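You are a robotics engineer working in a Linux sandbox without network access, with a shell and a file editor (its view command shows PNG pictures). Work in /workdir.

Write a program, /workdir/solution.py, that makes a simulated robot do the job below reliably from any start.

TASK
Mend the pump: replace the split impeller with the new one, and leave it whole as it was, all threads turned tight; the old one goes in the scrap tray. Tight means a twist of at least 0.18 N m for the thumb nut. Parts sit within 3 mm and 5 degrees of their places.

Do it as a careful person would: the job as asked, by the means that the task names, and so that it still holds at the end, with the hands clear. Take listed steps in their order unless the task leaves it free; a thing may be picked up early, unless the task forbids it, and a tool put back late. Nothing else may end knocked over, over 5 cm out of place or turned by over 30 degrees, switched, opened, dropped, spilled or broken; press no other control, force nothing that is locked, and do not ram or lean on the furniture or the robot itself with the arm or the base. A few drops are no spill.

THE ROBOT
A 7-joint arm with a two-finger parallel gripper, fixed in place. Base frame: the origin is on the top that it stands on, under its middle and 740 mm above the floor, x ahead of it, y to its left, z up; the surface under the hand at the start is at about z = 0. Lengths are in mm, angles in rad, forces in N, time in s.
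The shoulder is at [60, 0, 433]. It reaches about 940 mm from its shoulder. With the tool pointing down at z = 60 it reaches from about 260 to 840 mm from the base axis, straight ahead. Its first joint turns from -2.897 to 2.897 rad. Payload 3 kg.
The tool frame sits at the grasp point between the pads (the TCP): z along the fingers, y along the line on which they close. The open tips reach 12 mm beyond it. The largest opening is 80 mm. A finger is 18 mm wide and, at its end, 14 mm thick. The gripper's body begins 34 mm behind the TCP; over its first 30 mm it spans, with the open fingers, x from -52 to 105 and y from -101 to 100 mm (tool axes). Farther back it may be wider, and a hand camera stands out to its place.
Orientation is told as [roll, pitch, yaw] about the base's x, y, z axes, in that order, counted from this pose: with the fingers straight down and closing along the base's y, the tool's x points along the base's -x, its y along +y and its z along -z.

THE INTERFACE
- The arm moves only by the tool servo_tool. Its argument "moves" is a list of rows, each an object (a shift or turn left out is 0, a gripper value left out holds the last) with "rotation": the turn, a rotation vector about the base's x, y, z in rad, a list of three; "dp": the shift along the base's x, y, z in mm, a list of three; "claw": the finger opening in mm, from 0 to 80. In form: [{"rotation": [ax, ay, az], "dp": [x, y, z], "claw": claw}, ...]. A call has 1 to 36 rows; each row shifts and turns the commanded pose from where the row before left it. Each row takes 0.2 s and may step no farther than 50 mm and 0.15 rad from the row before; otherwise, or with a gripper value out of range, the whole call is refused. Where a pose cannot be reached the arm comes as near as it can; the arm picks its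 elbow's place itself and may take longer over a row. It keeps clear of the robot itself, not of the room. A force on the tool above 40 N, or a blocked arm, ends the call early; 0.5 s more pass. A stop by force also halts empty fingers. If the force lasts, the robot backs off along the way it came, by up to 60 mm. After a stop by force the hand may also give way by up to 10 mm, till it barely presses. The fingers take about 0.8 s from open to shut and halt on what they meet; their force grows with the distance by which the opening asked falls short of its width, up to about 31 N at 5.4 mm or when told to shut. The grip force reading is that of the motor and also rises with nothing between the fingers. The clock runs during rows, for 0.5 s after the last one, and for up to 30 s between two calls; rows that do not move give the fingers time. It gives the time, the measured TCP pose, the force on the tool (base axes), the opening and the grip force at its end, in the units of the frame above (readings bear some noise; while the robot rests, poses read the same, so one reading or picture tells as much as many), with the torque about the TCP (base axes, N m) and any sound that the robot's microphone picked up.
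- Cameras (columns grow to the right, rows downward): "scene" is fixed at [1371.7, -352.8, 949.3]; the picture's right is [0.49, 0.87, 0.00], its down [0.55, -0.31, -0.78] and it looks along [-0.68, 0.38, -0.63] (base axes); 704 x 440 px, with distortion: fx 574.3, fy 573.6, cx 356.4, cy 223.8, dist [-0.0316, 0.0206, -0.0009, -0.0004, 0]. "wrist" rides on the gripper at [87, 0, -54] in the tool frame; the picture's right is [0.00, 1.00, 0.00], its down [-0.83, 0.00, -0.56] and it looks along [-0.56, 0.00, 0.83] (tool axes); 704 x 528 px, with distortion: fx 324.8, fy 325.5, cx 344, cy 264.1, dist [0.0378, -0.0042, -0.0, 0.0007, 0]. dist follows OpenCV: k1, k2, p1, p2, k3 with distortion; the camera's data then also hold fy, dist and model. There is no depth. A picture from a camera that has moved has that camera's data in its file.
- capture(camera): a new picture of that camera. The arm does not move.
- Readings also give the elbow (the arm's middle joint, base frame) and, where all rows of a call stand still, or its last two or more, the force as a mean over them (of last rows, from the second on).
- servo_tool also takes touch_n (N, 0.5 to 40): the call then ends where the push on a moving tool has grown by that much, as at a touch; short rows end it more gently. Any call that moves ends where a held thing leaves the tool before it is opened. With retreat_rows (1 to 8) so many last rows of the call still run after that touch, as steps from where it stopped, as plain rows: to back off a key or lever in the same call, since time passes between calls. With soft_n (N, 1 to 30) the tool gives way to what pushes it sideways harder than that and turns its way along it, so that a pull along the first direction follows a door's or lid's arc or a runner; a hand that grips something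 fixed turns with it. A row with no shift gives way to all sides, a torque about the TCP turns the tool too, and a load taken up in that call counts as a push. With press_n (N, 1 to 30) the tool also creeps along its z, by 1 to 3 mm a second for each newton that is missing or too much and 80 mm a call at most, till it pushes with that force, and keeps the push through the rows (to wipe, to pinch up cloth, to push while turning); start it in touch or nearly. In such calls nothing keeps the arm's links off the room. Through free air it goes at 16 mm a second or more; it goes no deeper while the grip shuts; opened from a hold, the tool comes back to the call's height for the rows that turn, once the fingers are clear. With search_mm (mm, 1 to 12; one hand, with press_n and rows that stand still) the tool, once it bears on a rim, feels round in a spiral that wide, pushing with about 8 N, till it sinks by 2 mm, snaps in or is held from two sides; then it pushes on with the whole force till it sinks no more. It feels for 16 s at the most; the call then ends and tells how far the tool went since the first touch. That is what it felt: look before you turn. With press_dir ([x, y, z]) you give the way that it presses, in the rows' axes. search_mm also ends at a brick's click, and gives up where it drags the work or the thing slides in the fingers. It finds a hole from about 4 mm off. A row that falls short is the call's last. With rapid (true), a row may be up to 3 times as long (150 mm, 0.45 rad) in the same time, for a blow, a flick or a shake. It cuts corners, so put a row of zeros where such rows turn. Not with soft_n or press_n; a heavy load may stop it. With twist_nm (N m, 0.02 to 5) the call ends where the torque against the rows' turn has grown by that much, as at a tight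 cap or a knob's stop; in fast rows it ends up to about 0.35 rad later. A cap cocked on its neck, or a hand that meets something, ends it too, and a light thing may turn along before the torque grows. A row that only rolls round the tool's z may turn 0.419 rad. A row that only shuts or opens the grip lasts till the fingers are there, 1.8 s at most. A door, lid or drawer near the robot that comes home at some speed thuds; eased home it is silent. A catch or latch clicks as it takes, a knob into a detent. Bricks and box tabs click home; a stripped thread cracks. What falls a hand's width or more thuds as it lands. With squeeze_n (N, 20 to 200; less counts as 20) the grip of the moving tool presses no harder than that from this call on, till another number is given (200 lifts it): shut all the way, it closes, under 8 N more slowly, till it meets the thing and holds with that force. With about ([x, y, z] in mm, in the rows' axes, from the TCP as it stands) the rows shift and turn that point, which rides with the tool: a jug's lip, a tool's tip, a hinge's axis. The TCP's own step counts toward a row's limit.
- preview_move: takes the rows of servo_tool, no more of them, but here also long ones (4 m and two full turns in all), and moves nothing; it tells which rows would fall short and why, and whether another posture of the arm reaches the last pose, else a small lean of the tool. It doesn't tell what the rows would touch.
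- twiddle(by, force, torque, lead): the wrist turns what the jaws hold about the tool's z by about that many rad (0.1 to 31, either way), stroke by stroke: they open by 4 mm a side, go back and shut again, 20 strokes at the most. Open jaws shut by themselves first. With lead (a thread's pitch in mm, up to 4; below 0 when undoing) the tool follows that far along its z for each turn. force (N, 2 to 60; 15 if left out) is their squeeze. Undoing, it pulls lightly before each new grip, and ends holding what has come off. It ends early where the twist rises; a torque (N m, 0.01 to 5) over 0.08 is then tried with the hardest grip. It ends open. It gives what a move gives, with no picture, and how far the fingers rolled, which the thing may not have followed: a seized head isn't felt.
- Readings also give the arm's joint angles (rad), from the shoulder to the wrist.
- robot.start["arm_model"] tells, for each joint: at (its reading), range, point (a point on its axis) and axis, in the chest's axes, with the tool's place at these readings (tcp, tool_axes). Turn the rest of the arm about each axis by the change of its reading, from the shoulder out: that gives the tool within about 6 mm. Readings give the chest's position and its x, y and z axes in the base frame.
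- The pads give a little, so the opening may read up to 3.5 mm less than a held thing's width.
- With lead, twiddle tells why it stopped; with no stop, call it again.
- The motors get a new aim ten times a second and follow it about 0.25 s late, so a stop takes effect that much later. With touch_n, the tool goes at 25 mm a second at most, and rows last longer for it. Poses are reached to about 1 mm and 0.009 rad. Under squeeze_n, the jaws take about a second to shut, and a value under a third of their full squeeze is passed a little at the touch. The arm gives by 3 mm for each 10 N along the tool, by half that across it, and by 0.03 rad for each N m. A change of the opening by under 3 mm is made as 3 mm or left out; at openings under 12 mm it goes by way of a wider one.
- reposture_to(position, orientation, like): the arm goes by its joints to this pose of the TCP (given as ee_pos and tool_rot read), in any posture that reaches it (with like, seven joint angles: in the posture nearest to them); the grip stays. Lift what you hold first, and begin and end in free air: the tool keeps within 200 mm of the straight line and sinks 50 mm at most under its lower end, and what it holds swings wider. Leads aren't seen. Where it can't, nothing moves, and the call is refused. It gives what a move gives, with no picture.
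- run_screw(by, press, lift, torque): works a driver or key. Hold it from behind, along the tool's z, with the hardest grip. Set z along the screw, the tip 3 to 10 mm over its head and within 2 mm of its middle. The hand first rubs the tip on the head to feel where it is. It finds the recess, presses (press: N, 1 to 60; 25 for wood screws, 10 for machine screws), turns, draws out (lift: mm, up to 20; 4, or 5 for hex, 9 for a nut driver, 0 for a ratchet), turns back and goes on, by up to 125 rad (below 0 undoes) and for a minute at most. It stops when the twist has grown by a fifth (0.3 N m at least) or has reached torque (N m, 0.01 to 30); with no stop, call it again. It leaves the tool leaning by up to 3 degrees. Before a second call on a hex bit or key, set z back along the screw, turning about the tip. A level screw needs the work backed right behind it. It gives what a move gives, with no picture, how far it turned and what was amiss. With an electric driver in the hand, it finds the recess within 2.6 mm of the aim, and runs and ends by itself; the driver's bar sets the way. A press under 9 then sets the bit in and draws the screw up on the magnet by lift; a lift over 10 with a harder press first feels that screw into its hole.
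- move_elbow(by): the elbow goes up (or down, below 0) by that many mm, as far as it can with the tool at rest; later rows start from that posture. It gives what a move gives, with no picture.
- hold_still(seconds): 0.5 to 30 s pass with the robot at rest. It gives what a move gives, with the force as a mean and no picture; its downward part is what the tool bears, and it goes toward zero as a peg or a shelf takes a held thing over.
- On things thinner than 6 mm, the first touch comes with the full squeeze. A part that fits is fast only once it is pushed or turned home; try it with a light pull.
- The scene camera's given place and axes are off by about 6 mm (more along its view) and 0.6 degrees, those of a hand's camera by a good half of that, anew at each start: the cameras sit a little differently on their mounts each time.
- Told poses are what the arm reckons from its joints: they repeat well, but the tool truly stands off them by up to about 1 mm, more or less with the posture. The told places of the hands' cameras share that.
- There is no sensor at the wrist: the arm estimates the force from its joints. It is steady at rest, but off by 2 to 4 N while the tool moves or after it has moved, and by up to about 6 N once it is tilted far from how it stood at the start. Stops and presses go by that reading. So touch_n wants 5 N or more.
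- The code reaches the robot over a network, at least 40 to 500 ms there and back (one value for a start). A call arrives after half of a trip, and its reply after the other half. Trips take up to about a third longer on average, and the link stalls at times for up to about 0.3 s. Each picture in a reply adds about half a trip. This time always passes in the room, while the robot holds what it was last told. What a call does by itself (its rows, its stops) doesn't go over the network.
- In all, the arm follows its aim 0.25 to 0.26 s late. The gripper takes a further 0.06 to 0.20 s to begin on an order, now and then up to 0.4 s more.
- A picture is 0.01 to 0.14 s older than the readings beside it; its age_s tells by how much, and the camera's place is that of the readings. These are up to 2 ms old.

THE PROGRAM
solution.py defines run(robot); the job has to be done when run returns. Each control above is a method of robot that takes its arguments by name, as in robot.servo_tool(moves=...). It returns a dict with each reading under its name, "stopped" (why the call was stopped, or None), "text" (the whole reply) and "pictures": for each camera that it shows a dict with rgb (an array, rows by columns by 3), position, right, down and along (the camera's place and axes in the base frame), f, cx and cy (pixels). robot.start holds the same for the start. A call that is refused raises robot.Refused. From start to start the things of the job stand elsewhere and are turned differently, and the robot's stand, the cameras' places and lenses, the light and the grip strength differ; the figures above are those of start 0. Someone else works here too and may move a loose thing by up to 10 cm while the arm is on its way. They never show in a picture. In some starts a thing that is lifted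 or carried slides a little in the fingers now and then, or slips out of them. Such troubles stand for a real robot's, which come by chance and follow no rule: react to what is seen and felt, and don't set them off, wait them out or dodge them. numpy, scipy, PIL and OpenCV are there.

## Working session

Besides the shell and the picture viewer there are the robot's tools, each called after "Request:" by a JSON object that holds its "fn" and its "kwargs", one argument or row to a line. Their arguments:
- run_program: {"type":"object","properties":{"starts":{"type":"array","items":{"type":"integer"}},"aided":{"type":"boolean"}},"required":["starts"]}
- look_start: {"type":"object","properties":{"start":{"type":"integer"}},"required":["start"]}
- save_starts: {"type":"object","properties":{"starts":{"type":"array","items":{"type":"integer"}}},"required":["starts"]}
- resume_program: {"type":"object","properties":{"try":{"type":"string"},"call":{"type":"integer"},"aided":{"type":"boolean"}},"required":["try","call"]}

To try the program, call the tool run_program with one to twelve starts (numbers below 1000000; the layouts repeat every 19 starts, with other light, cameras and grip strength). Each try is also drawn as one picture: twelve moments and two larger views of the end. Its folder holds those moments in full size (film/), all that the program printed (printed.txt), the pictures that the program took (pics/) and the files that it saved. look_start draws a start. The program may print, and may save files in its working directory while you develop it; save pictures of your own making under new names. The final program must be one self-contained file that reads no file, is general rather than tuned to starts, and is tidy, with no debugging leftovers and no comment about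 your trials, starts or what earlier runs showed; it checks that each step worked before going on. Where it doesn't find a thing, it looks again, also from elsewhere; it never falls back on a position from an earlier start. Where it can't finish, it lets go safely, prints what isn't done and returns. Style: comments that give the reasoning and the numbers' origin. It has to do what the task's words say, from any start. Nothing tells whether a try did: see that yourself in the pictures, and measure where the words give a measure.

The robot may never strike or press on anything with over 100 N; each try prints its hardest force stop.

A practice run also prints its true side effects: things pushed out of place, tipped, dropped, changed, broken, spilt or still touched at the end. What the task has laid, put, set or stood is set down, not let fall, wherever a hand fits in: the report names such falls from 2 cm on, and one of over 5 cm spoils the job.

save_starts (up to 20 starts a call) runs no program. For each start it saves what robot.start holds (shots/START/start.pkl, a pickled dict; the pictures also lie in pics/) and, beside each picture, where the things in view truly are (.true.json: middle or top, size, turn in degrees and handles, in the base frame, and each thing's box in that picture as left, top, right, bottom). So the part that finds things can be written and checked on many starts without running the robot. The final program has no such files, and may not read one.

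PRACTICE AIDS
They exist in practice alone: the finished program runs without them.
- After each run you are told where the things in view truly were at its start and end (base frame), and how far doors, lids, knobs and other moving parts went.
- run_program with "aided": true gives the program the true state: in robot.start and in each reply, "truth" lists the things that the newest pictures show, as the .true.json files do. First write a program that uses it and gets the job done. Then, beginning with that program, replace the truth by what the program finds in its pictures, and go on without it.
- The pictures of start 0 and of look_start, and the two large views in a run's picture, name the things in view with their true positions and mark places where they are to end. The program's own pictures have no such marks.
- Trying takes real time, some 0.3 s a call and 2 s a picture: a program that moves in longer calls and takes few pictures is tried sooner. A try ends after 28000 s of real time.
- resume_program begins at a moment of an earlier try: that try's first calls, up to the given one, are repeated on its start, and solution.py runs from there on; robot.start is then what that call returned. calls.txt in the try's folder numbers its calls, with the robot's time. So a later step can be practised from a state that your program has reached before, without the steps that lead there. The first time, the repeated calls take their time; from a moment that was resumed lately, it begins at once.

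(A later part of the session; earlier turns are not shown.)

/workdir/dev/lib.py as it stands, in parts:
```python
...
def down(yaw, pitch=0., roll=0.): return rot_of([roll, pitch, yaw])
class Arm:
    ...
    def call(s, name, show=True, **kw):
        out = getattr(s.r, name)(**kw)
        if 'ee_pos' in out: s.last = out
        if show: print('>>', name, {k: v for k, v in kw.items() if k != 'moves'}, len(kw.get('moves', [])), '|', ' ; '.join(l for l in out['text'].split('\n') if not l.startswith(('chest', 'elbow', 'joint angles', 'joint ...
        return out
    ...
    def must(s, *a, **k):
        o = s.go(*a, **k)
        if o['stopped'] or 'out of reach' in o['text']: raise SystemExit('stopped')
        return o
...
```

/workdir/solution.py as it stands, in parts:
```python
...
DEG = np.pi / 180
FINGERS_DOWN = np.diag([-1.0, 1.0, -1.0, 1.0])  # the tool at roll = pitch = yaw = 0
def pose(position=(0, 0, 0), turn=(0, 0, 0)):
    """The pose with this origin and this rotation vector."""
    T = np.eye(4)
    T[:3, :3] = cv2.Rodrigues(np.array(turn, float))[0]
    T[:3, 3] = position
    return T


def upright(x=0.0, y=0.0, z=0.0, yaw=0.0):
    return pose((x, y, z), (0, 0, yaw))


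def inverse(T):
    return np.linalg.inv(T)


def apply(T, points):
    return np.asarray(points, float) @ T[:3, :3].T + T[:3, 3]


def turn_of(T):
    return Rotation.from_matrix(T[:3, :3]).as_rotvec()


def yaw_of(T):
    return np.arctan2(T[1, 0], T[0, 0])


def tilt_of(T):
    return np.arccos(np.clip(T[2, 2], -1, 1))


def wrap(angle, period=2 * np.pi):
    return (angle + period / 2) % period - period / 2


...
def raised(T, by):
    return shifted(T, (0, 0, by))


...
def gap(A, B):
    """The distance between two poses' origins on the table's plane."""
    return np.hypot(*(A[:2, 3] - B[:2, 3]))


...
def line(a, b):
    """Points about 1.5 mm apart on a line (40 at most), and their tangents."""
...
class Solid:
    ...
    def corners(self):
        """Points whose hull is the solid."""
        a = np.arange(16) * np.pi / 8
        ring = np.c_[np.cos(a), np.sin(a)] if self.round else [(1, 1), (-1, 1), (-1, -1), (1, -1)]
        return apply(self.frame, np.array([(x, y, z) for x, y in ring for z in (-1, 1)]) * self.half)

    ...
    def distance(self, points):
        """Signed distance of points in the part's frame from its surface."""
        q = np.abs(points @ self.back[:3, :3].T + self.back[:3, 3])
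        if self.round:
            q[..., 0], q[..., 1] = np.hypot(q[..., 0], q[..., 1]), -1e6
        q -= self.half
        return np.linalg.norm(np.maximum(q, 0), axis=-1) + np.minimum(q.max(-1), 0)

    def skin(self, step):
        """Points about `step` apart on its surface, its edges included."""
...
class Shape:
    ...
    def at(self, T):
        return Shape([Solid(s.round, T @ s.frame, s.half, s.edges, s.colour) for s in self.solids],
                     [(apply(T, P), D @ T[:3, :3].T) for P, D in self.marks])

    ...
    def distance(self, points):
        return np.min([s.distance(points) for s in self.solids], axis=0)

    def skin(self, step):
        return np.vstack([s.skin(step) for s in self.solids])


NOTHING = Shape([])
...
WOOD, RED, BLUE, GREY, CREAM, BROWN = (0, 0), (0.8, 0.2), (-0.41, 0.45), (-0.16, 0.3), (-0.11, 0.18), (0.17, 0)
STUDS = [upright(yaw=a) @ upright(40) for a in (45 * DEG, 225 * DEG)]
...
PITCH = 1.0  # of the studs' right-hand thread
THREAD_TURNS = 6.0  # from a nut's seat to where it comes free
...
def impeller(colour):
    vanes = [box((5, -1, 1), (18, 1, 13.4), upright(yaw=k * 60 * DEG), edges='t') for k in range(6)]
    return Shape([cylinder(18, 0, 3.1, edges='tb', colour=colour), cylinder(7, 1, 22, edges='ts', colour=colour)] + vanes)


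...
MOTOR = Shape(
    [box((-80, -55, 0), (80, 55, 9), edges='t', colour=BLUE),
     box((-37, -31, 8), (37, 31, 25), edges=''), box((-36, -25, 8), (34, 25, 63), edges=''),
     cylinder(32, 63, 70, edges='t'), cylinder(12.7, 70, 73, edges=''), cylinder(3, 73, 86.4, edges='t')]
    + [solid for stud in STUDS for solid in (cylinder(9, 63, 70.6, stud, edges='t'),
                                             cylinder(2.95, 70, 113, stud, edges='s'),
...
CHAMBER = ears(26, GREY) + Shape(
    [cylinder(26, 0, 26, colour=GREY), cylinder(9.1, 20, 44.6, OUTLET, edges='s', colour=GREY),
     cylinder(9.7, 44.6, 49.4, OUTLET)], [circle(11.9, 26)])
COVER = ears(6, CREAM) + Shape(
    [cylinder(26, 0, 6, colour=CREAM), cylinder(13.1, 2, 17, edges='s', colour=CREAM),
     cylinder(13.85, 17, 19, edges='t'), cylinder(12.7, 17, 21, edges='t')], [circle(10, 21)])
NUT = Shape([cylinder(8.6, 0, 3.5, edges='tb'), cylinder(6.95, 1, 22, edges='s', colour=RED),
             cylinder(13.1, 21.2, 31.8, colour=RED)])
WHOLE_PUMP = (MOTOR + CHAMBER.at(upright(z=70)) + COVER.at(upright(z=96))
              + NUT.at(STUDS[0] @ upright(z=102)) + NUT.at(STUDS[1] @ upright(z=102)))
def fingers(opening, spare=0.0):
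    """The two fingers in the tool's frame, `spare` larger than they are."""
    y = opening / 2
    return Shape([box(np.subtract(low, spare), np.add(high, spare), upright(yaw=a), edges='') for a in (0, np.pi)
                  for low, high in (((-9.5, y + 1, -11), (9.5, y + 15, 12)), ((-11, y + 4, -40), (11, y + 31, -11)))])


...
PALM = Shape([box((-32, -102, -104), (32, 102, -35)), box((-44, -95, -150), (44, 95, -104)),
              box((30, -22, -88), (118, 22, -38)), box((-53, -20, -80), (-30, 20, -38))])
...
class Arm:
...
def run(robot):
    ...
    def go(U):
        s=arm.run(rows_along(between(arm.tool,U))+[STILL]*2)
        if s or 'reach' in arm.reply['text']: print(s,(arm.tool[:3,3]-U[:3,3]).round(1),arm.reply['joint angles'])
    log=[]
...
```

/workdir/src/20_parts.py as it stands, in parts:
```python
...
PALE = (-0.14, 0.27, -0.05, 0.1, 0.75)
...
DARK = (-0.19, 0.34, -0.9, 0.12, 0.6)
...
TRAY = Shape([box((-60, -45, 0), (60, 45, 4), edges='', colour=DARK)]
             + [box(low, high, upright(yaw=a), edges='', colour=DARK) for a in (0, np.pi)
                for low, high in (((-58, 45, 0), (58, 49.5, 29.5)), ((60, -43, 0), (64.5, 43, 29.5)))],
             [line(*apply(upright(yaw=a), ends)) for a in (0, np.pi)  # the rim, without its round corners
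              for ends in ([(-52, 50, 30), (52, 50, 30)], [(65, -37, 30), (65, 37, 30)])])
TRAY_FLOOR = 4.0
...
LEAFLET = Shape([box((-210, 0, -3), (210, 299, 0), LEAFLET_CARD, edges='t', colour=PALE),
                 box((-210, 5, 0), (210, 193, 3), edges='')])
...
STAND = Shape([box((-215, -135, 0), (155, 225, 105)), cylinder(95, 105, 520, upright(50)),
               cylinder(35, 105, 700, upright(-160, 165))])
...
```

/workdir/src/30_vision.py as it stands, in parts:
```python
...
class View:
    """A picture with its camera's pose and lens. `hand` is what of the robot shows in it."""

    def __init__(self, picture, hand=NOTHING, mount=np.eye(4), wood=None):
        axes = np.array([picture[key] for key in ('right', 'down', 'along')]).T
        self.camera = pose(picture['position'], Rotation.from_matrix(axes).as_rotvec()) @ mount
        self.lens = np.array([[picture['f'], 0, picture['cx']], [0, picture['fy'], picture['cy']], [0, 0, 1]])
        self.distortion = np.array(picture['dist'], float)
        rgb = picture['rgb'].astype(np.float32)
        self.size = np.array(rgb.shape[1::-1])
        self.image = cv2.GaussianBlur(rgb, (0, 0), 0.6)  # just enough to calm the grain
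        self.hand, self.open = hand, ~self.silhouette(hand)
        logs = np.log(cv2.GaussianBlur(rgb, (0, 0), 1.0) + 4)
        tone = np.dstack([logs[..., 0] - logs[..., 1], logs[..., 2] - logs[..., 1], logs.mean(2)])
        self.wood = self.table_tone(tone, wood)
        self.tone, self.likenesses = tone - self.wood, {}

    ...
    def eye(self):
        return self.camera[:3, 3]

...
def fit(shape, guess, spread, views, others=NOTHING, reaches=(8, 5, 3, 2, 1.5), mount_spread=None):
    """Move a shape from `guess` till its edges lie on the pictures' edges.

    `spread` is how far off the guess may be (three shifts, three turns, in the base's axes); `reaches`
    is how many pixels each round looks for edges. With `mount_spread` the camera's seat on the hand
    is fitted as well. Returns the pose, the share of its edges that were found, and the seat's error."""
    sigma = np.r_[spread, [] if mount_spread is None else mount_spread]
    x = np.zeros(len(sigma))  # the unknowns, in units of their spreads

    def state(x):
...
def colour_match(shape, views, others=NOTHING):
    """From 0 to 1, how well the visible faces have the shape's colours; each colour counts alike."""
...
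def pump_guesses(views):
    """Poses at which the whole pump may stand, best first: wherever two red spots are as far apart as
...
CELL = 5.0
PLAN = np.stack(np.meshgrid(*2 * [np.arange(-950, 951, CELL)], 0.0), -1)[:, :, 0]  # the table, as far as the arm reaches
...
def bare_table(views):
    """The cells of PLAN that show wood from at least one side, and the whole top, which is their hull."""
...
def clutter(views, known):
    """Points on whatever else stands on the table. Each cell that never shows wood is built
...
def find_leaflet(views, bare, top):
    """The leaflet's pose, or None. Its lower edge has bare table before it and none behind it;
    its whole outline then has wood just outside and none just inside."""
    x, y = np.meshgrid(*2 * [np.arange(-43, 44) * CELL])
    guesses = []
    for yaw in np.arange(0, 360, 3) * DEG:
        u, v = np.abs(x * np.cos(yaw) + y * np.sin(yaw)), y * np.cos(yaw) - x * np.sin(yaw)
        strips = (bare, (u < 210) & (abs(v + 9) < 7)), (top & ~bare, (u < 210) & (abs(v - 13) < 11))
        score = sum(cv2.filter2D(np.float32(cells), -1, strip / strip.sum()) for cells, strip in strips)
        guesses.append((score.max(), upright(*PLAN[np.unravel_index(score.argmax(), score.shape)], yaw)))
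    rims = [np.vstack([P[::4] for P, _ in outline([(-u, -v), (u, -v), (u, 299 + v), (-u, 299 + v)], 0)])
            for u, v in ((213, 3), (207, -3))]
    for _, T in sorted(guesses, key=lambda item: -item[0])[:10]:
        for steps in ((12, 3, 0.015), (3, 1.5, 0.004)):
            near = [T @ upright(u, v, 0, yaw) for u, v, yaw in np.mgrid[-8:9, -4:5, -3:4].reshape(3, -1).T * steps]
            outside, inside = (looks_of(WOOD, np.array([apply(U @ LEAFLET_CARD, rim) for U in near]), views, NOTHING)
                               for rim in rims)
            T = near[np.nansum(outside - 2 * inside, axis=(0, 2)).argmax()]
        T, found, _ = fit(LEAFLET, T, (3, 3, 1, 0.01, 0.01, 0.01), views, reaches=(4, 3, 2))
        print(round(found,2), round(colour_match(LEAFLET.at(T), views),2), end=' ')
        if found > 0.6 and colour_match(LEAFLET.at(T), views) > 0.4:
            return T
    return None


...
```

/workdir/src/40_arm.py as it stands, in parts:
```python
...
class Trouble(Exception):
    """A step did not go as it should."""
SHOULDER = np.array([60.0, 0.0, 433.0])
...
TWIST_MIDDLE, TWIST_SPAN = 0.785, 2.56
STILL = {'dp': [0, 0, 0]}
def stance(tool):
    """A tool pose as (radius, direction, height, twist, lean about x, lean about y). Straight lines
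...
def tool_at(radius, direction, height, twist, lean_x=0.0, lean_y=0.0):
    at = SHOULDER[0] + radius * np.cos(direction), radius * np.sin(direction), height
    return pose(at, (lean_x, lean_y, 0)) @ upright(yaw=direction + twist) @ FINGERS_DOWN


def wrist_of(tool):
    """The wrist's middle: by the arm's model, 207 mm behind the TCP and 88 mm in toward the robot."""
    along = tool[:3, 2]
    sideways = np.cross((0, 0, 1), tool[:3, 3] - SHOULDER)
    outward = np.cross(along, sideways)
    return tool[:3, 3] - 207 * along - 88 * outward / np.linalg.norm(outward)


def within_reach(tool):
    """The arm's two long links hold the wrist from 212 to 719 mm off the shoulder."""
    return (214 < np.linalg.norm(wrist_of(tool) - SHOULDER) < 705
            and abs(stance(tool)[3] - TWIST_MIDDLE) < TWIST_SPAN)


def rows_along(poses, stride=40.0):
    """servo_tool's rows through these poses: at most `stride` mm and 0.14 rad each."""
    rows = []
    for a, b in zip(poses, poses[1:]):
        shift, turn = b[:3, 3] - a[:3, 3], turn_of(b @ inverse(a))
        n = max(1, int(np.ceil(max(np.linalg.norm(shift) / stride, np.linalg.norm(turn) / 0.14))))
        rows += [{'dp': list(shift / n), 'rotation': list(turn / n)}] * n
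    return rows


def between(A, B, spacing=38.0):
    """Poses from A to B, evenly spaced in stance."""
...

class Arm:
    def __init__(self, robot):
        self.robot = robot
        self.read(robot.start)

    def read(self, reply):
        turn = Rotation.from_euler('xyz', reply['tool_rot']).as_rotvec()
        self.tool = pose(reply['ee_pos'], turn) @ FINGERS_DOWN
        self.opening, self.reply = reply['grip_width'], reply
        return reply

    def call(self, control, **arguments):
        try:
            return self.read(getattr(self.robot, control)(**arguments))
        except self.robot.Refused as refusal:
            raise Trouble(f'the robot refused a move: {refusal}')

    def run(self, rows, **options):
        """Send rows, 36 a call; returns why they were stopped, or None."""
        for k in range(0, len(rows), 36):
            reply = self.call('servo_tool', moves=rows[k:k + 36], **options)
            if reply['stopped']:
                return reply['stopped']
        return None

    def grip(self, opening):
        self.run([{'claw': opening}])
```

```bash
cd /workdir; python3 - <<'EOF'
s=open('src/30_vision.py').read()
s=s.replace('''reaches=(4, 3, 2))
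        print(round(found,2), round(colour_match(LEAFLET.at(T), views),2), end=' ')
        if found > 0.6''','''reaches=(6, 6, 4, 3, 2))
        if found > 0.5''')
open('src/30_vision.py','w').write(s)
s=open('src/40_arm.py').read()
a=s.index('class Arm:')
s=s[:a]+'''def clearance(tool, opening, points, load=NOTHING):
    """How much room the hand has to these points and to the table, beyond what it needs: 1.5 mm for the
    fingers and what they hold, whose places are known well, and 9 mm for the body and the wrist."""
    near = points[np.abs(points - tool[:3, 3]).max(1) < 330]
    own = np.vstack([apply(inverse(tool), near), [0, 0, 500]])
    own = own[(np.abs(own[:, :2]).max(1) < 150) & (own[:, 2] > -190)]
    tips = fingers(opening)
    lowest = [min(apply(tool, solid.corners())[:, 2].min() for solid in shape.solids) for shape in (tips, PALM)]
    wrist = np.linalg.norm(near - wrist_of(tool), axis=1).min(initial=500) - 100
    return min(min((tips + load).distance(own).min(), lowest[0]) - 1.5,
               min(PALM.distance(own).min(), lowest[1], wrist) - 9)


class Arm:
    def __init__(self, robot):
        self.robot = robot
        self.read(robot.start)

    def read(self, reply):
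        turn = Rotation.from_euler('xyz', reply['tool_rot']).as_rotvec()
        self.tool = pose(reply['ee_pos'], turn) @ FINGERS_DOWN
        self.opening, self.joints = reply['grip_width'], reply['joint angles']
        return reply

    def call(self, control, **arguments):
        try:
            return self.read(getattr(self.robot, control)(**arguments))
        except self.robot.Refused as refusal:
            raise Trouble(f'the robot refused a move ({refusal})')

    def run(self, rows, **options):
        """Send rows, 36 a call. Returns why they were stopped, or None."""
        for k in range(0, len(rows), 36):
            reply = self.call('servo_tool', moves=rows[k:k + 36], **options)
            if reply['stopped']:
                return reply['stopped']
        return None

    def follow(self, *legs):
        """Go through free air along lists of poses, halting between them so that no corner is cut."""
        rows, last = [], self.tool
        for leg in legs:
            rows += rows_along([last] + leg) + [STILL]
            last = leg[-1]
        stopped = self.run(rows + [STILL])
        if stopped or np.linalg.norm(self.tool[:3, 3] - last[:3, 3]) > 20:
            raise Trouble(f'the arm did not get where it was sent ({stopped or "out of reach"})')

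    def trim(self, goal):
        """A short move that ends on the goal. The joints stick by about 0.5 mm, so it is tried again."""
        for _ in range(3):
            self.follow([goal])
            if np.linalg.norm(self.tool[:3, 3] - goal[:3, 3]) < 0.45:
                break

    def feel(self, goal, stride=2.5, touch=12):
        """Go slowly toward the goal, and stop at a touch. The force reading wanders by 4 N while the
        arm moves, so less than 10 N would stop it in mid-air. Returns how far it fell short."""
        self.run(rows_along([self.tool, goal], stride), touch_n=touch)
        way = goal[:3, 3] - self.tool[:3, 3]
        return np.linalg.norm(way)

    def grip(self, opening):
        self.run([{'claw': opening}])

    def roll(self, angle, rise=0.0, first=(), step=0.4, **options):
        """Turn the hand about the vertical; a row that only rolls may turn 0.419 rad."""
        n = int(np.ceil(abs(angle) / step))
        return self.run(list(first) + [{'rotation': [0, 0, angle / n], 'dp': [0, 0, rise / n]}] * n, **options)
'''
open('src/40_arm.py','w').write(s)
EOF
cat > src/50_bench.py <<'EOF'


# --------------------------------------------------------------------------
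# What is where
# --------------------------------------------------------------------------

class Thing:
    """Something loose. It looks the same after a turn by `period` (0: by any angle)."""

    def __init__(self, name, shape, colour, period):
        self.name, self.shape, self.colour, self.period = name, shape, colour, period
        self.skin = shape.skin(4)
        self.pose = None
        self.on_pump = False

    def lies(self):
        """The ways in which it may stand on the table, about 13 degrees apart."""
        return [upright(yaw=a) for a in np.arange(0, self.period + 1e-6, 12 * DEG)[:30]]


class Part(Thing):
    """A part of the pump. `seat` is its place in the pump's frame, and `entry` how far above that it comes off
    its studs or shaft. It is taken `grip` above its foot, where it is `width` wide, with the hand at one
    of the yaws `ways`. On its seat it may be turned by any of `turns`."""

    def __init__(self, name, shape, colour, period, seat, entry, grip, width, ways, turns):
        super().__init__(name, shape, colour, period)
        self.seat, self.entry, self.grip, self.width = seat, entry, grip, width
        self.ways, self.turns = np.array(ways) * DEG, np.array(turns) * DEG
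        self.opening = width + 17

    def grasp(self, way, pitch=0.0):
        """The tool's pose in the part's frame. A pitched hand goes higher, to keep its tips' corners as high."""
        return upright(z=self.grip + 9.5 * abs(np.sin(pitch)) - 12 * (1 - np.cos(pitch)), yaw=way) \
            @ FINGERS_DOWN @ pose(turn=(0, pitch, 0))


class Bench:
    """The robot's picture of the table, and the looking and moving that keep it true."""

    def __init__(self, robot):
        self.robot, self.arm = robot, Arm(robot)
        self.mount, self.wood = np.eye(4), None  # the hand camera's seat, and the table's tone in it
        self.pump = self.leaflet = None
        self.held = self.in_hand = None
        self.fixed = STAND.skin(12)
        all_round = range(0, 360, 15)
        # The fingertips reach 12 mm past the TCP. Each grip keeps them just clear of what lies below:
        # of the cover's pipe (nuts), the cover's disc, the outlet's middle (chamber) and the vanes.
        self.nuts = [Part('thumb nut', NUT, RED, 0, stud @ upright(z=102), 12.5, 29.5, 26, all_round, all_round)
                     for stud in STUDS]
        self.cover = Part('inlet cover', COVER, CREAM, np.pi, upright(z=96), 18.5, 20, 26.5,
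                          (15, 45, 75, 195, 225, 255), [0])
        self.chamber = Part('pump chamber', CHAMBER, GREY, 2 * np.pi, upright(z=70), 44.5, 22, 52,
                            (20, 45, 200, 225), [0])
        self.old, self.new = (Part(name, impeller(colour), colour, 60 * DEG, upright(z=73), 13.4, 26.2, 14,
                                   all_round, range(0, 360, 60))
                              for name, colour in (('split impeller', BROWN), ('new impeller', PALE)))
        self.tray = Thing('scrap tray', TRAY, DARK, np.pi)
        self.things = self.nuts + [self.cover, self.chamber, self.old, self.new, self.tray]

    def placed(self, without=None):
        return [thing for thing in self.things if thing.pose is not None and thing not in (without, self.held)]

    def known(self, without=None):
        """The shapes of all that is known, where it is."""
        shapes = [thing.shape.at(thing.pose) for thing in self.placed(without)] + [MOTOR.at(self.pump)]
        if self.leaflet is not None:
            shapes.append(LEAFLET.at(self.leaflet))
        if self.held not in (None, without):
            shapes.append(self.held.shape.at(self.arm.tool @ self.in_hand))
        return sum(shapes, NOTHING)

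    def obstacles(self, without=None):
        return np.vstack([self.fixed] + [apply(thing.pose, thing.skin) for thing in self.placed(without)])

    def look(self):
        picture = self.robot.capture(camera='wrist')['pictures']['wrist']
        view = View(picture, fingers(self.arm.opening, spare=2.5).at(self.arm.tool), self.mount, self.wood)
        if self.wood is not None:
            self.wood = view.wood
        return view

    def travel(self, goal):
        """Go up, across and down to the goal, no higher than leaves 8 mm of extra room all the way."""
        start, points = self.arm.tool, self.obstacles()
        load = self.held.shape.at(self.in_hand) if self.held else NOTHING
        routes = []
        for height in np.arange(min(max(start[2, 3], goal[2, 3]), 400), 420, 20):
            across = between(raised(start, height - start[2, 3]), raised(goal, height - goal[2, 3]))
            routes.append((min(clearance(T, self.arm.opening, points, load) for T in across), across))
            if routes[-1][0] > 8:
                break
        room, across = max(routes, key=lambda item: item[0])
        if room < 0:
            raise Trouble('there is no free way for the hand')
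        self.arm.follow(across[:1], across[1:], [goal])

    def look_round(self, radius, direction, height):
        """Four pictures, a quarter turn of the hand apart."""
        twists = [-1.55, 0.0, 1.57, 3.1]
        if stance(self.arm.tool)[3] > TWIST_MIDDLE:
            twists.reverse()
        views = []
        for twist in twists:
            self.arm.follow(between(self.arm.tool, tool_at(radius, direction, height, twist)))
            views.append(self.look())
        return views

    def survey(self):
        """Find the pump, settle the camera's seat on it, and map the table."""
        arm = self.arm
        pictures = self.robot.start['pictures']
        first = [View(pictures['scene']), View(pictures['wrist'], fingers(arm.opening, spare=2.5).at(arm.tool))]
        arm.follow([raised(arm.tool, max(0, HIGH - arm.tool[2, 3]))])
        hints = [stance(T @ FINGERS_DOWN)[:2] for score, T in pump_guesses(first)[:1] if score > 0.35]
        for radius, direction in hints + [(600, a) for a in (0.3, 1.1, 1.9, -0.5, -1.3)]:
            # Off the pump's axis, so that these views and the near ones don't all turn about one line.
            views = self.look_round(radius + (70 if radius < 470 else -70), direction, HIGH)
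            if self.find_pump(views):
                break
        else:
            raise Trouble('the pump was not found')
        self.wood = np.median([view.wood for view in views], axis=0)
        radius, direction = stance(self.pump @ FINGERS_DOWN)[:2]
        views += self.look_round(max(radius, 320), direction, 215)
        # Only the outlet and the arrow tell the pump's front from its back.
        found = self.calibrate([self.pump, self.pump @ upright(yaw=np.pi)], views, (6, 6, 4, 3, 2, 1.5))
        if found < 0.55:
            raise Trouble('the pump does not look as it should')
        for part in self.nuts + [self.cover, self.chamber, self.old]:
            part.pose, part.on_pump = self.pump @ part.seat, True
        self.bare, self.top = bare_table(views)
        self.leaflet = find_leaflet(views, self.bare, self.top)
        for thing in (self.tray, self.new):
            self.spot(thing, views)
        self.fixed = np.vstack([self.fixed, clutter(views, self.known() + STAND), MOTOR.at(self.pump).skin(4)]
                               + ([] if self.leaflet is None else [LEAFLET.at(self.leaflet).skin(7)]))

    def find_pump(self, views):
        for score, guess in pump_guesses(views)[:4]:
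            if score > 0.35 and self.calibrate([guess], views, (10, 10, 8, 8, 6, 6, 4, 4, 3, 2)) > 0.55:
                return True
        return False

    def calibrate(self, guesses, views, reaches):
        """Fit the whole pump and the camera's seat together. The seat is said to be off by some 3 mm
        (more along the view) and 0.3 degrees. Returns the share of the pump's edges that were found."""
        fits = [fit(WHOLE_PUMP, T, (6, 6, 0.7, 0.002, 0.002, 0.08), views, reaches=reaches,
                    mount_spread=(2, 2, 4, 0.005, 0.005, 0.005)) for T in guesses]
        T, found, mount = max(fits, key=lambda item: item[1])
        if found > 0.55:
            self.pump, self.mount = T, self.mount @ mount
            for view in views:
                view.camera = view.camera @ mount
        return found

    def refit_pump(self, view):
        """The arm's told pose is off by up to 1 mm, and differently in each posture. So the pump is placed
        anew in each near picture, along with what sits on it."""
        seated = [part for part in self.placed() if part.on_pump]
        shape = sum((part.shape.at(inverse(self.pump) @ part.pose) for part in seated), MOTOR)
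        others = self.held.shape.at(self.arm.tool @ self.in_hand) if self.held else NOTHING
        T, found, _ = fit(shape, self.pump, (1, 1, 0.4, 0.001, 0.001, 0.008), [view], others, (5, 4, 3, 2, 1.5))
        if found > 0.4:
            for part in seated:
                part.pose = T @ inverse(self.pump) @ part.pose
            self.pump = T

    def spot(self, thing, views):
        """Search these views for a thing on the table."""
        merit, T = find(thing.shape, thing.colour, thing.lies(), views, self.known(thing), self.top)
        if merit < 0.15:
            return False
        if thing.pose is not None and thing.period:  # of the poses that look alike, keep the nearest to the last
            off = yaw_of(inverse(thing.pose) @ T)
            T = T @ upright(yaw=wrap(off, thing.period) - off)
        thing.pose, thing.on_pump = T, False
        return True

    def match(self, thing, view, guesses, spread, reaches=(8, 6, 4, 3, 2, 1.5)):
        """Fit a thing from each guess till one fits well. Returns the best pose, or None."""
        others, best = self.known(thing), (0.0, None)
        for guess in guesses:
            T, found, _ = fit(thing.shape, guess, spread, [view], others, reaches)
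            if found > best[0] and colour_match(thing.shape.at(T), [view], others) > 0.3:
                best = found, T
            if best[0] > 0.65:
                break
        return best[1] if best[0] > 0.4 else None

    def sight(self, thing, view):
        """Update the pose of a thing that ought to be in this near view. False if it isn't there."""
        if thing.on_pump:
            self.refit_pump(view)
            return True
        T = self.match(thing, view, [thing.pose], (3, 3, 0.5, 0.01, 0.01, 0.1))
        if T is not None:
            thing.pose = T
        return T is not None or self.spot(thing, [view])

    def sight_held(self, view):
        """Update the held part's pose in the hand. It stays midway between the pads, but may have
        slid along them or swung about the line between them."""
        tool = self.arm.tool
        guesses = [tool @ pose((x, 0, z), (0, swing, 0)) @ self.in_hand
                   for x, z, swing in ((0, 0, 0), (0, 4, 0), (0, 0, 0.2), (0, 0, -0.2), (4, 0, 0), (-4, 0, 0), (0, 8, 0))]
        T = self.match(self.held, view, guesses, (2, 2, 2, 0.05, 0.05, 0.05))
        if T is None:
            raise Trouble(f'the {self.held.name} cannot be made out in the hand')
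        self.in_hand = inverse(tool) @ T
EOF
sed -i 's/^STILL = /HIGH = 380.0  # at this height of the TCP the hand clears everything, the 265 mm tall leaflet too\nSTILL = /' src/40_arm.py
cat > src/60_job.py <<'EOF'


# --------------------------------------------------------------------------
# The job
# --------------------------------------------------------------------------

HOVER = 45.0  # from so high above its grip, the hand sees a whole part ahead of the fingers


class Job(Bench):

    def room_at(self, tool, opening, points):
        """The room for the hand to go down to this pose; far below zero if the arm can't reach it."""
        if not within_reach(tool):
            return -100.0
        return min(clearance(raised(tool, up), opening, points) for up in (0, HOVER / 2))

    def choose_grasp(self, part, goals):
        """The grasp with most room, both where the part lies and at one of the poses it is to go to.
        The hand is pitched only where it has to be."""
        points, twist = self.obstacles(part), stance(self.arm.tool)[3]
        options = []
        for pitch in (0, 0.25, -0.25, 0.5, -0.5):
            for way in part.ways:
                grasp = part.grasp(way, pitch)
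                room = min(self.room_at(part.pose @ grasp, part.opening, points), 12)
                if room > 0 and goals:
                    there = (self.room_at(goal @ grasp, part.opening, points) for goal in goals)
                    room = min(room, next((value for value in there if value > 0), 0.01) + 6)
                options.append((room - 20 * abs(pitch) - abs(stance(part.pose @ grasp)[3] - twist), room, grasp))
            if max(option[1] for option in options) > 1:
                break
        _, room, grasp = max(options, key=lambda option: (option[1] > 0, option[0]))
        if room <= 0:
            raise Trouble(f'there is no room to take the {part.name}')
        return grasp

    def reach(self, part, choose):
        """Bring the open fingers round the part. It is looked at from above and again between the
        fingers, because someone may have moved it meanwhile."""
        arm = self.arm
        for _ in range(5):
            before, grasp = part.pose, choose()
            arm.grip(part.opening)
            self.travel(raised(part.pose @ grasp, HOVER))
            if not self.sight(part, self.look()):
                raise Trouble(f'the {part.name} is not where it was')
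            if gap(before, part.pose) > 6:
                continue
            arm.trim(raised(part.pose @ grasp, HOVER - 15))
            before = part.pose
            if arm.feel(part.pose @ grasp, stride=4) < 2 and self.sight(part, self.look()) and gap(before, part.pose) < 4:
                arm.trim(part.pose @ grasp)
                return
            arm.follow([raised(arm.tool, HOVER)])
        raise Trouble(f'the fingers did not get round the {part.name}')

    def holds(self, part):
        """The pads give, so the opening reads up to 3.5 mm less than the part is wide."""
        return -4 < self.arm.opening - part.width < 2

    def take(self, part, goals):
        self.reach(part, lambda: self.choose_grasp(part, goals))
        self.arm.grip(0)
        if not self.holds(part):
            raise Trouble(f'the fingers missed the {part.name}')
        self.lift(part)

    def lift(self, part):
        arm = self.arm
        self.held, self.in_hand = part, inverse(arm.tool) @ part.pose
        short = arm.feel(raised(arm.tool, part.entry + 6 if part.on_pump else 10), stride=4, touch=16)
        part.on_pump = False
        if short > 4 or not self.holds(part):
            raise Trouble(f'the {part.name} did not come up')

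    def choose_goal(self, part, goals):
        """Of the poses at which the held part may end, the one that leaves the hand most room."""
        points, twist = self.obstacles(), stance(self.arm.tool)[3]
        tools = [goal @ inverse(self.in_hand) for goal in goals]
        rooms = [min(self.room_at(tool, part.opening, points), 12) for tool in tools]
        best = max(range(len(goals)), key=lambda k: (rooms[k] > 0, rooms[k] - abs(stance(tools[k])[3] - twist)))
        return goals[best] if rooms[best] > 0 else None

    def free_spots(self):
        """Places to set a part aside, best first: near the pump, well clear of all else, and in easy reach."""
        taken = ~self.bare
        for thing in self.placed():
            cells = np.rint((apply(thing.pose, thing.skin)[:, 1::-1] - PLAN[0, 0, :2]) / CELL).astype(int)
            taken[tuple(cells.clip(0, len(PLAN) - 1).T)] = True
        room = ndimage.distance_transform_edt(~taken) * CELL
        inside = ndimage.distance_transform_edt(self.top) * CELL
        radius = np.linalg.norm(PLAN[..., :2] - SHOULDER[:2], axis=2)
        cost = (np.linalg.norm(PLAN - self.pump[:3, 3], axis=2) + 6 * np.maximum(85 - room, 0)
                + 2 * np.maximum(150 - inside, 0) + 2 * np.maximum(radius - 620, 0))
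        if self.leaflet is not None:
            cost += 2 * np.maximum(150 - LEAFLET.at(self.leaflet).distance(PLAN), 0)
        cost[(room < 60) | (radius < 330) | (radius > 720)] = np.inf
        for _ in range(6):
            cell = np.unravel_index(cost.argmin(), cost.shape)
            if np.isfinite(cost[cell]):
                yield PLAN[cell]
            cost[np.linalg.norm(PLAN - PLAN[cell], axis=2) < 40] = np.inf

    def carry(self, part, goal, above):
        self.travel(raised(goal, above) @ inverse(self.in_hand))
        if not self.holds(part):
            raise Trouble(f'the {part.name} slipped')
        view = self.look()
        self.sight_held(view)
        return view

    def let_go(self, part):
        """Open, rise, and look at what was put down."""
        arm = self.arm
        part.pose, self.held = arm.tool @ self.in_hand, None
        arm.grip(part.opening)
        arm.follow([raised(arm.tool, HOVER)])
        return self.look()

    def set_down(self, part, goal):
        """Lower the held part till it stands, pressing by 1 mm so that it can't drop when let go."""
        arm, tool = self.arm, goal @ inverse(self.in_hand)
        arm.follow([raised(tool, 14)])
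        arm.feel(raised(tool, -1))
        if not self.holds(part):
            raise Trouble(f'the {part.name} slipped')
        if not self.sight(part, self.let_go(part)):
            raise Trouble(f'the {part.name} is not where it was put')

    def park(self, part):
        for spot in self.free_spots():
            goal = self.choose_goal(part, [upright(*spot, yaw) for yaw in np.arange(0, 360, 20) * DEG])
            if goal is not None:
                self.carry(part, goal, 50)
                return self.set_down(part, goal)
        raise Trouble(f'there is no free place for the {part.name}')

    def scrap(self, part):
        for _ in range(4):
            before = self.tray.pose
            goal = self.choose_goal(part, [upright(*before[:2, 3], TRAY_FLOOR, yaw) for yaw in np.arange(0, 360, 20) * DEG])
            if goal is None:
                raise Trouble('there is no room to reach into the tray')
            if not self.sight(self.tray, self.carry(part, goal, 60)):
                raise Trouble('the tray is not where it was')
            if gap(before, self.tray.pose) < 8:
                return self.set_down(part, goal)
        raise Trouble('the tray keeps moving')

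    def seats(self, part):
        return [part.seat @ upright(yaw=turn) for turn in part.turns]

    def offer(self, part, seat):
        """Line the held part up just over its studs or shaft. Part and pump are seen in one picture,
        so what is wrong with the camera's place drops out."""
        arm = self.arm
        view = self.carry(part, self.pump @ seat, part.entry + 7)
        for _ in range(4):
            self.refit_pump(view)
            goal = raised(self.pump @ seat, part.entry + 4) @ inverse(self.in_hand)
            far = gap(goal, arm.tool) > 1.5 or np.linalg.norm(turn_of(goal @ inverse(arm.tool))) > 0.025
            arm.trim(goal)
            if not far:
                break
            view = self.look()
            self.sight_held(view)

    def seat(self, part):
        arm = self.arm
        goal = self.choose_goal(part, [self.pump @ seat for seat in self.seats(part)])
        if goal is None:
            raise Trouble(f'there is no room to fit the {part.name}')
        seat = inverse(self.pump) @ goal
        for _ in range(3):
            self.offer(part, seat)
            if arm.feel(raised(self.pump @ seat, -1.5) @ inverse(self.in_hand), touch=14) < 3.5:
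                break
            arm.feel(raised(self.pump @ seat, part.entry + 7) @ inverse(self.in_hand), stride=4, touch=16)
        else:
            raise Trouble(f'the {part.name} does not go home')
        view = self.let_go(part)
        self.refit_pump(view)
        T = self.match(part, view, [self.pump @ seat], (1, 1, 2, 0.03, 0.03, 0.05))
        if T is None:
            raise Trouble(f'the {part.name} is not on its seat')
        part.pose, part.on_pump = self.pump @ seat, True

    # ---- threads

    def hand_at_nut(self, nut, lift, twist):
        """The tool on the nut's stud, with the nut `lift` above its seat."""
        radius, direction, height = stance(self.pump @ nut.seat @ FINGERS_DOWN)[:3]
        return tool_at(radius, direction, height + lift + nut.grip, twist)

    def swing(self, nut):
        """The two twists between which the hand swings at this nut: half a turn, or less if room is short."""
        points, twists = self.obstacles(nut), TWIST_MIDDLE + np.arange(-11, 12) * 0.2
        rooms = np.array([min(clearance(self.hand_at_nut(nut, 0, twist), nut.opening, points), 10) for twist in twists])
        for steps in (16, 12, 8, 5):
            k = max(range(len(twists) - steps),
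                    key=lambda k: rooms[k:k + steps + 1].min() - 0.1 * abs(twists[k] + 0.1 * steps - TWIST_MIDDLE))
            if rooms[k:k + steps + 1].min() > -1:
                return twists[k], twists[k + steps]
        raise Trouble('there is no room to turn the thumb nut')

    def stroke(self, nut, lift, start, end, **options):
        """Open, swing to `start`, take hold and turn to `end`, following the thread. Returns the angle
        turned and whether the stroke was stopped."""
        arm = self.arm
        back = start - stance(arm.tool)[3]
        if abs(back) > 0.1 and arm.roll(back, first=[{'claw': nut.opening}]):
            raise Trouble('the hand met something at the thumb nut')
        first = rows_along([arm.tool, self.hand_at_nut(nut, lift, start)]) + [{'claw': 0}]
        stopped = arm.roll(end - start, (end - start) * PITCH / (2 * np.pi), first, **options)
        if not self.holds(nut):
            raise Trouble('the fingers missed the thumb nut')
        return stance(arm.tool)[3] - start, bool(stopped)

    def unscrew(self, nut):
        """Turn the nut off its stud and lift it. A light pull shows whether it is free."""
        arm = self.arm
        start, end = self.swing(nut)
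        self.reach(nut, lambda: inverse(nut.pose) @ self.hand_at_nut(nut, 0, start))
        lift = 0.0
        while lift < 3 * THREAD_TURNS * PITCH:
            turned, stopped = self.stroke(nut, min(lift, THREAD_TURNS * PITCH), start, end)
            if stopped:
                raise Trouble('the thumb nut does not turn')
            lift += turned * PITCH / (2 * np.pi)
            nut.pose = raised(self.pump @ nut.seat, min(lift, THREAD_TURNS * PITCH))
            if lift > (THREAD_TURNS + 0.2) * PITCH:
                in_hand = inverse(arm.tool) @ nut.pose
                if arm.feel(raised(arm.tool, 6), stride=2) < 2:
                    self.held, self.in_hand, nut.on_pump = nut, in_hand, False
                    arm.feel(raised(arm.tool, 8), stride=4, touch=16)
                    return
        raise Trouble('the thumb nut does not come off')

    def screw_on(self, nut):
        arm = self.arm
        end, start = self.swing(nut)
        seat = inverse(self.pump) @ self.hand_at_nut(nut, 0, start) @ self.in_hand
        seat = nut.seat @ upright(yaw=yaw_of(inverse(nut.seat) @ seat))
        self.offer(nut, seat)
        lift = THREAD_TURNS * PITCH
        arm.feel(raised(self.pump @ seat, lift - 2) @ inverse(self.in_hand), stride=2)
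        arm.roll(end - stance(arm.tool)[3], press_n=7)
        nut.pose, nut.on_pump, self.held = arm.tool @ self.in_hand, True, None
        for _ in range(30):
            turned, stopped = self.stroke(nut, max(lift, 0), start, end, twist_nm=0.3)
            lift += turned * PITCH / (2 * np.pi)
            if lift < -1.5 or stopped and lift < 1:
                break
        for _ in range(2):
            self.stroke(nut, 0, start, start - 1.2, step=0.08, twist_nm=0.3)
        nut.pose = self.pump @ nut.seat
        arm.grip(nut.opening)
        arm.follow([raised(arm.tool, HOVER)])
        view = self.look()
        self.refit_pump(view)
        self.match(nut, view, [nut.pose], (0.3, 0.3, 3, 0.01, 0.01, 0.01))

    def mend(self):
        self.survey()
        for nut in self.nuts:
            self.unscrew(nut)
            self.park(nut)
        for part in (self.cover, self.chamber):
            self.take(part, [])
            self.park(part)
        self.take(self.old, [upright(*self.tray.pose[:2, 3], TRAY_FLOOR, yaw) for yaw in np.arange(0, 360, 30) * DEG])
        self.scrap(self.old)
        for part in (self.new, self.chamber, self.cover):
            self.take(part, [self.pump @ seat for seat in self.seats(part)])
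            self.seat(part)
        for nut in self.nuts:
            self.take(nut, [])
            self.screw_on(nut)
        self.arm.follow([raised(self.arm.tool, 100)])


def run(robot):
    job = Job(robot)
    try:
        job.mend()
    except Trouble as trouble:
        print('Not done:', trouble)
EOF
cat > src/90_dev.py <<'EOF'


# ======================= DEVELOPMENT LOGGING ONLY =======================
import pickle, time, traceback, functools
_L = open('log.txt', 'w'); _S = dict(depth=0, n=0, truth=[], job=None, calls=0, time=0)
np.set_printoptions(precision=2, suppress=True, linewidth=250)
def _log(*a): print('  ' * _S['depth'] + ' '.join(str(x) for x in a), file=_L, flush=True)
def _p(T): return 'None' if T is None else f"{T[:3,3].round(1)} yaw {yaw_of(T)/DEG:.1f} tilt {tilt_of(T)/DEG:.1f}"
def _short(a):
    if isinstance(a, Thing): return a.name
    if isinstance(a, np.ndarray) and a.shape == (4, 4): return _p(a)
    if isinstance(a, (float, np.floating)): return f'{a:.2f}'
    if isinstance(a, (list, tuple)): return '(' + ','.join(_short(x) for x in a[:3]) + ')' if len(a) < 4 else f'[{len(a)}]'
    if isinstance(a, (int, str, bool, np.bool_, type(None))): return str(a)
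    return '.'
def _trace(cls, name, quiet=False):
    f = getattr(cls, name)
    @functools.wraps(f)
    def g(self, *a, **k):
        if not quiet: _log(f'{name}({", ".join(_short(x) for x in a)}) call {_S["calls"]} t {_S["time"]}')
        _S['depth'] += 1
        try: r = f(self, *a, **k)
        except Trouble as e:
            if not getattr(e, 'told', 0): _log('!! TROUBLE', e); e.told = 1
            raise
        finally: _S['depth'] -= 1
        if quiet: _log(f'{name}({", ".join(_short(x) for x in a[:1])}) ->', _short(r))
        return r
    setattr(cls, name, g)
for _n, _f in list(vars(Job).items()) + list(vars(Bench).items()):
    if callable(_f) and _n not in ('__init__', 'placed', 'known', 'obstacles', 'look', 'room_at', 'holds', 'hand_at_nut', 'seats', 'free_spots', 'stroke', 'match', 'refit_pump', 'sight_held', 'travel', 'look_round', 'choose_goal', 'choose_grasp', 'swing', 'sight', 'calibrate', 'spot', 'lift_of') and not _n.startswith('is_'):
        _trace(Job, _n)
for _n in ('stroke', 'match', 'choose_goal', 'choose_grasp', 'swing', 'calibrate', 'spot'): _trace(Job, _n, True)
_fit, _find = fit, find
def fit(shape, guess, spread, views, *a, **k):
    r = _fit(shape, guess, spread, views, *a, **k)
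    if not _S.get('finding'): _log(f'~fit {r[1]:.2f} moved {(r[0]-guess)[:3,3].round(1)} {(turn_of(r[0]@inverse(guess))/DEG).round(1)}')
    return r
def find(*a, **k):
    _S['finding'] = 1; r = _find(*a, **k); _S['finding'] = 0; _log(f'~find {r[0]:.2f}', _p(r[1])); return r
_look = Bench.look
def _look2(self):
    v = _look(self); _S['n'] += 1
    pic = dict(_S['pic']); ok, png = cv2.imencode('.png', pic.pop('rgb'))
    pickle.dump(dict(pic=pic, png=png, tool=self.arm.tool, w=self.arm.opening, mount=self.mount, wood=self.wood, truth=_S['truth'], pump=self.pump, leaflet=self.leaflet,
                     things=[(t.name, t.pose, t.on_pump) for t in self.things], held=self.things.index(self.held) if self.held else None, in_hand=self.in_hand), open(f'v{_S["n"]:03d}.pkl', 'wb'))
    tcp = self.arm.tool[:3, 3]
    near = sorted([t for t in _S['truth'] or [] if 'centre' in t], key=lambda t: np.linalg.norm(np.array(t['centre']) - tcp))[:1]
    _log(f'LOOK {_S["n"]} (call {_S["calls"]})', *[f"T: {t['name']} {t['centre'][:2]} z {t.get('foot_top_z')} yaw {t['yaw']} tilt {t.get('tilt')}" for t in near])
    return v
Bench.look = _look2
_held = Bench.sight_held
def _held2(self, view):
    a = self.in_hand; r = _held(self, view); b = self.in_hand
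    _log('IN HAND', b[:3, 3].round(1), 'change', (b - a)[:3, 3].round(1), (turn_of(b @ inverse(a)) / DEG).round(1)); return r
Bench.sight_held = _held2
class _Robot:
    def __init__(self, robot): self.r, self.start, self.Refused = robot, robot.start, robot.Refused
    def __getattr__(self, name):
        def f(**k):
            o = getattr(self.r, name)(**k); _S['calls'] += 1
            if name == 'capture': _S['pic'] = o['pictures'][k['camera']]; _S['truth'] = o.get('truth'); return o
            if 'ee_pos' not in o: return o
            _S['time'] = o['time']; rows = k.get('moves', [])
            d = sum((np.array(r.get('dp', (0, 0, 0)), float) for r in rows), np.zeros(3))
            extra = [l for l in o['text'].split('\n') if l.startswith(('out of reach', 'heard', 'stopped')) or ':' not in l or 'search' in l or 'felt' in l]
            _log(f'>{_S["calls"]}', name if name != 'servo_tool' else '', len(rows), d.round(1), {a: b for a, b in k.items() if a != 'moves'} or '', '->', o['ee_pos'], o['tool_rot'], 'w', o['grip_width'], 'F', o['contact_force'], 'Mz', o['moment'][2],
                 'q3', o['joint angles'][2], 'q7', o['joint angles'][6], *['## ' + e[:150] for e in extra])
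            return o
        return f
_run = run
def run(robot):
    t = time.process_time()
    try: _run(_Robot(robot))
    except Exception: _log(traceback.format_exc()); print(traceback.format_exc()[-600:])
    _log('cpu', time.process_time() - t)
EOF
cat > build.sh <<'EOF'
#!/bin/sh
cd /workdir
if [ "$1" = final ]; then cat src/[1-8]*.py > solution.py; else cat src/*.py > solution.py; fi
python3 -m py_compile solution.py && wc -l solution.py; rm -rf __pycache__; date
EOF
chmod +x build.sh; ./build.sh
```

```text
1268 solution.py
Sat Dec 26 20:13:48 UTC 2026
```

Request:
{"fn": "run_program", "kwargs": {
  "starts": [0],
  "aided": true
}}

```text
start 0: the program ran to its end; ended at 335 s after 172 calls; force stops 0; side effects: none; picture: runs/017_start0/film.png
truly, at the start (base frame, mm): new impeller middle [421.0, 57.0, 11.0], turned 112.0 degrees; pump chamber middle [557.0, 145.0, 83.0], turned 0.0 degrees; inlet cover middle [550.0, 145.0, 106.0], turned 0.0 degrees; thumb nut middle [578.0, 173.0, 118.0], turned 0.0 degrees; thumb nut middle [522.0, 117.0, 118.0], turned 0.0 degrees; scrap tray top [694.0, 194.0, 4.0], turned 112.0 degrees; green cotton reel middle [370.0, -185.0, 28.0], turned -3.0 degrees; purple cotton reel middle [730.0, -105.0, 28.0], turned -1.0 degrees
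truly, at the end (base frame, mm): new impeller middle [422.0, 55.0, 11.0], turned 109.0 degrees; pump chamber middle [468.0, -42.0, 13.0], turned -19.0 degrees; inlet cover middle [657.0, 10.0, 11.0], turned -20.0 degrees; thumb nut middle [550.0, 6.0, 16.0], turned -155.0 degrees; thumb nut middle [386.0, 161.0, 16.0], turned -156.0 degrees; split impeller middle [697.0, 191.0, 15.0], turned 0.0 degrees; scrap tray top [694.0, 194.0, 4.0], turned 112.0 degrees; green cotton reel middle [370.0, -185.0, 28.0], turned -3.0 degrees; scrap tray middle [694.0, 194.0, 15.0], turned 112.0 degrees; purple cotton reel middle [730.0, -105.0, 28.0], turned -1.0 degrees; pump leaflet middle [636.0, 464.0, 133.0], turned -2.0 degrees
Not done: the arm did not get where it was sent (stopped in row 6: the held thing left the tool; the commanded pose is now the measured one)
```

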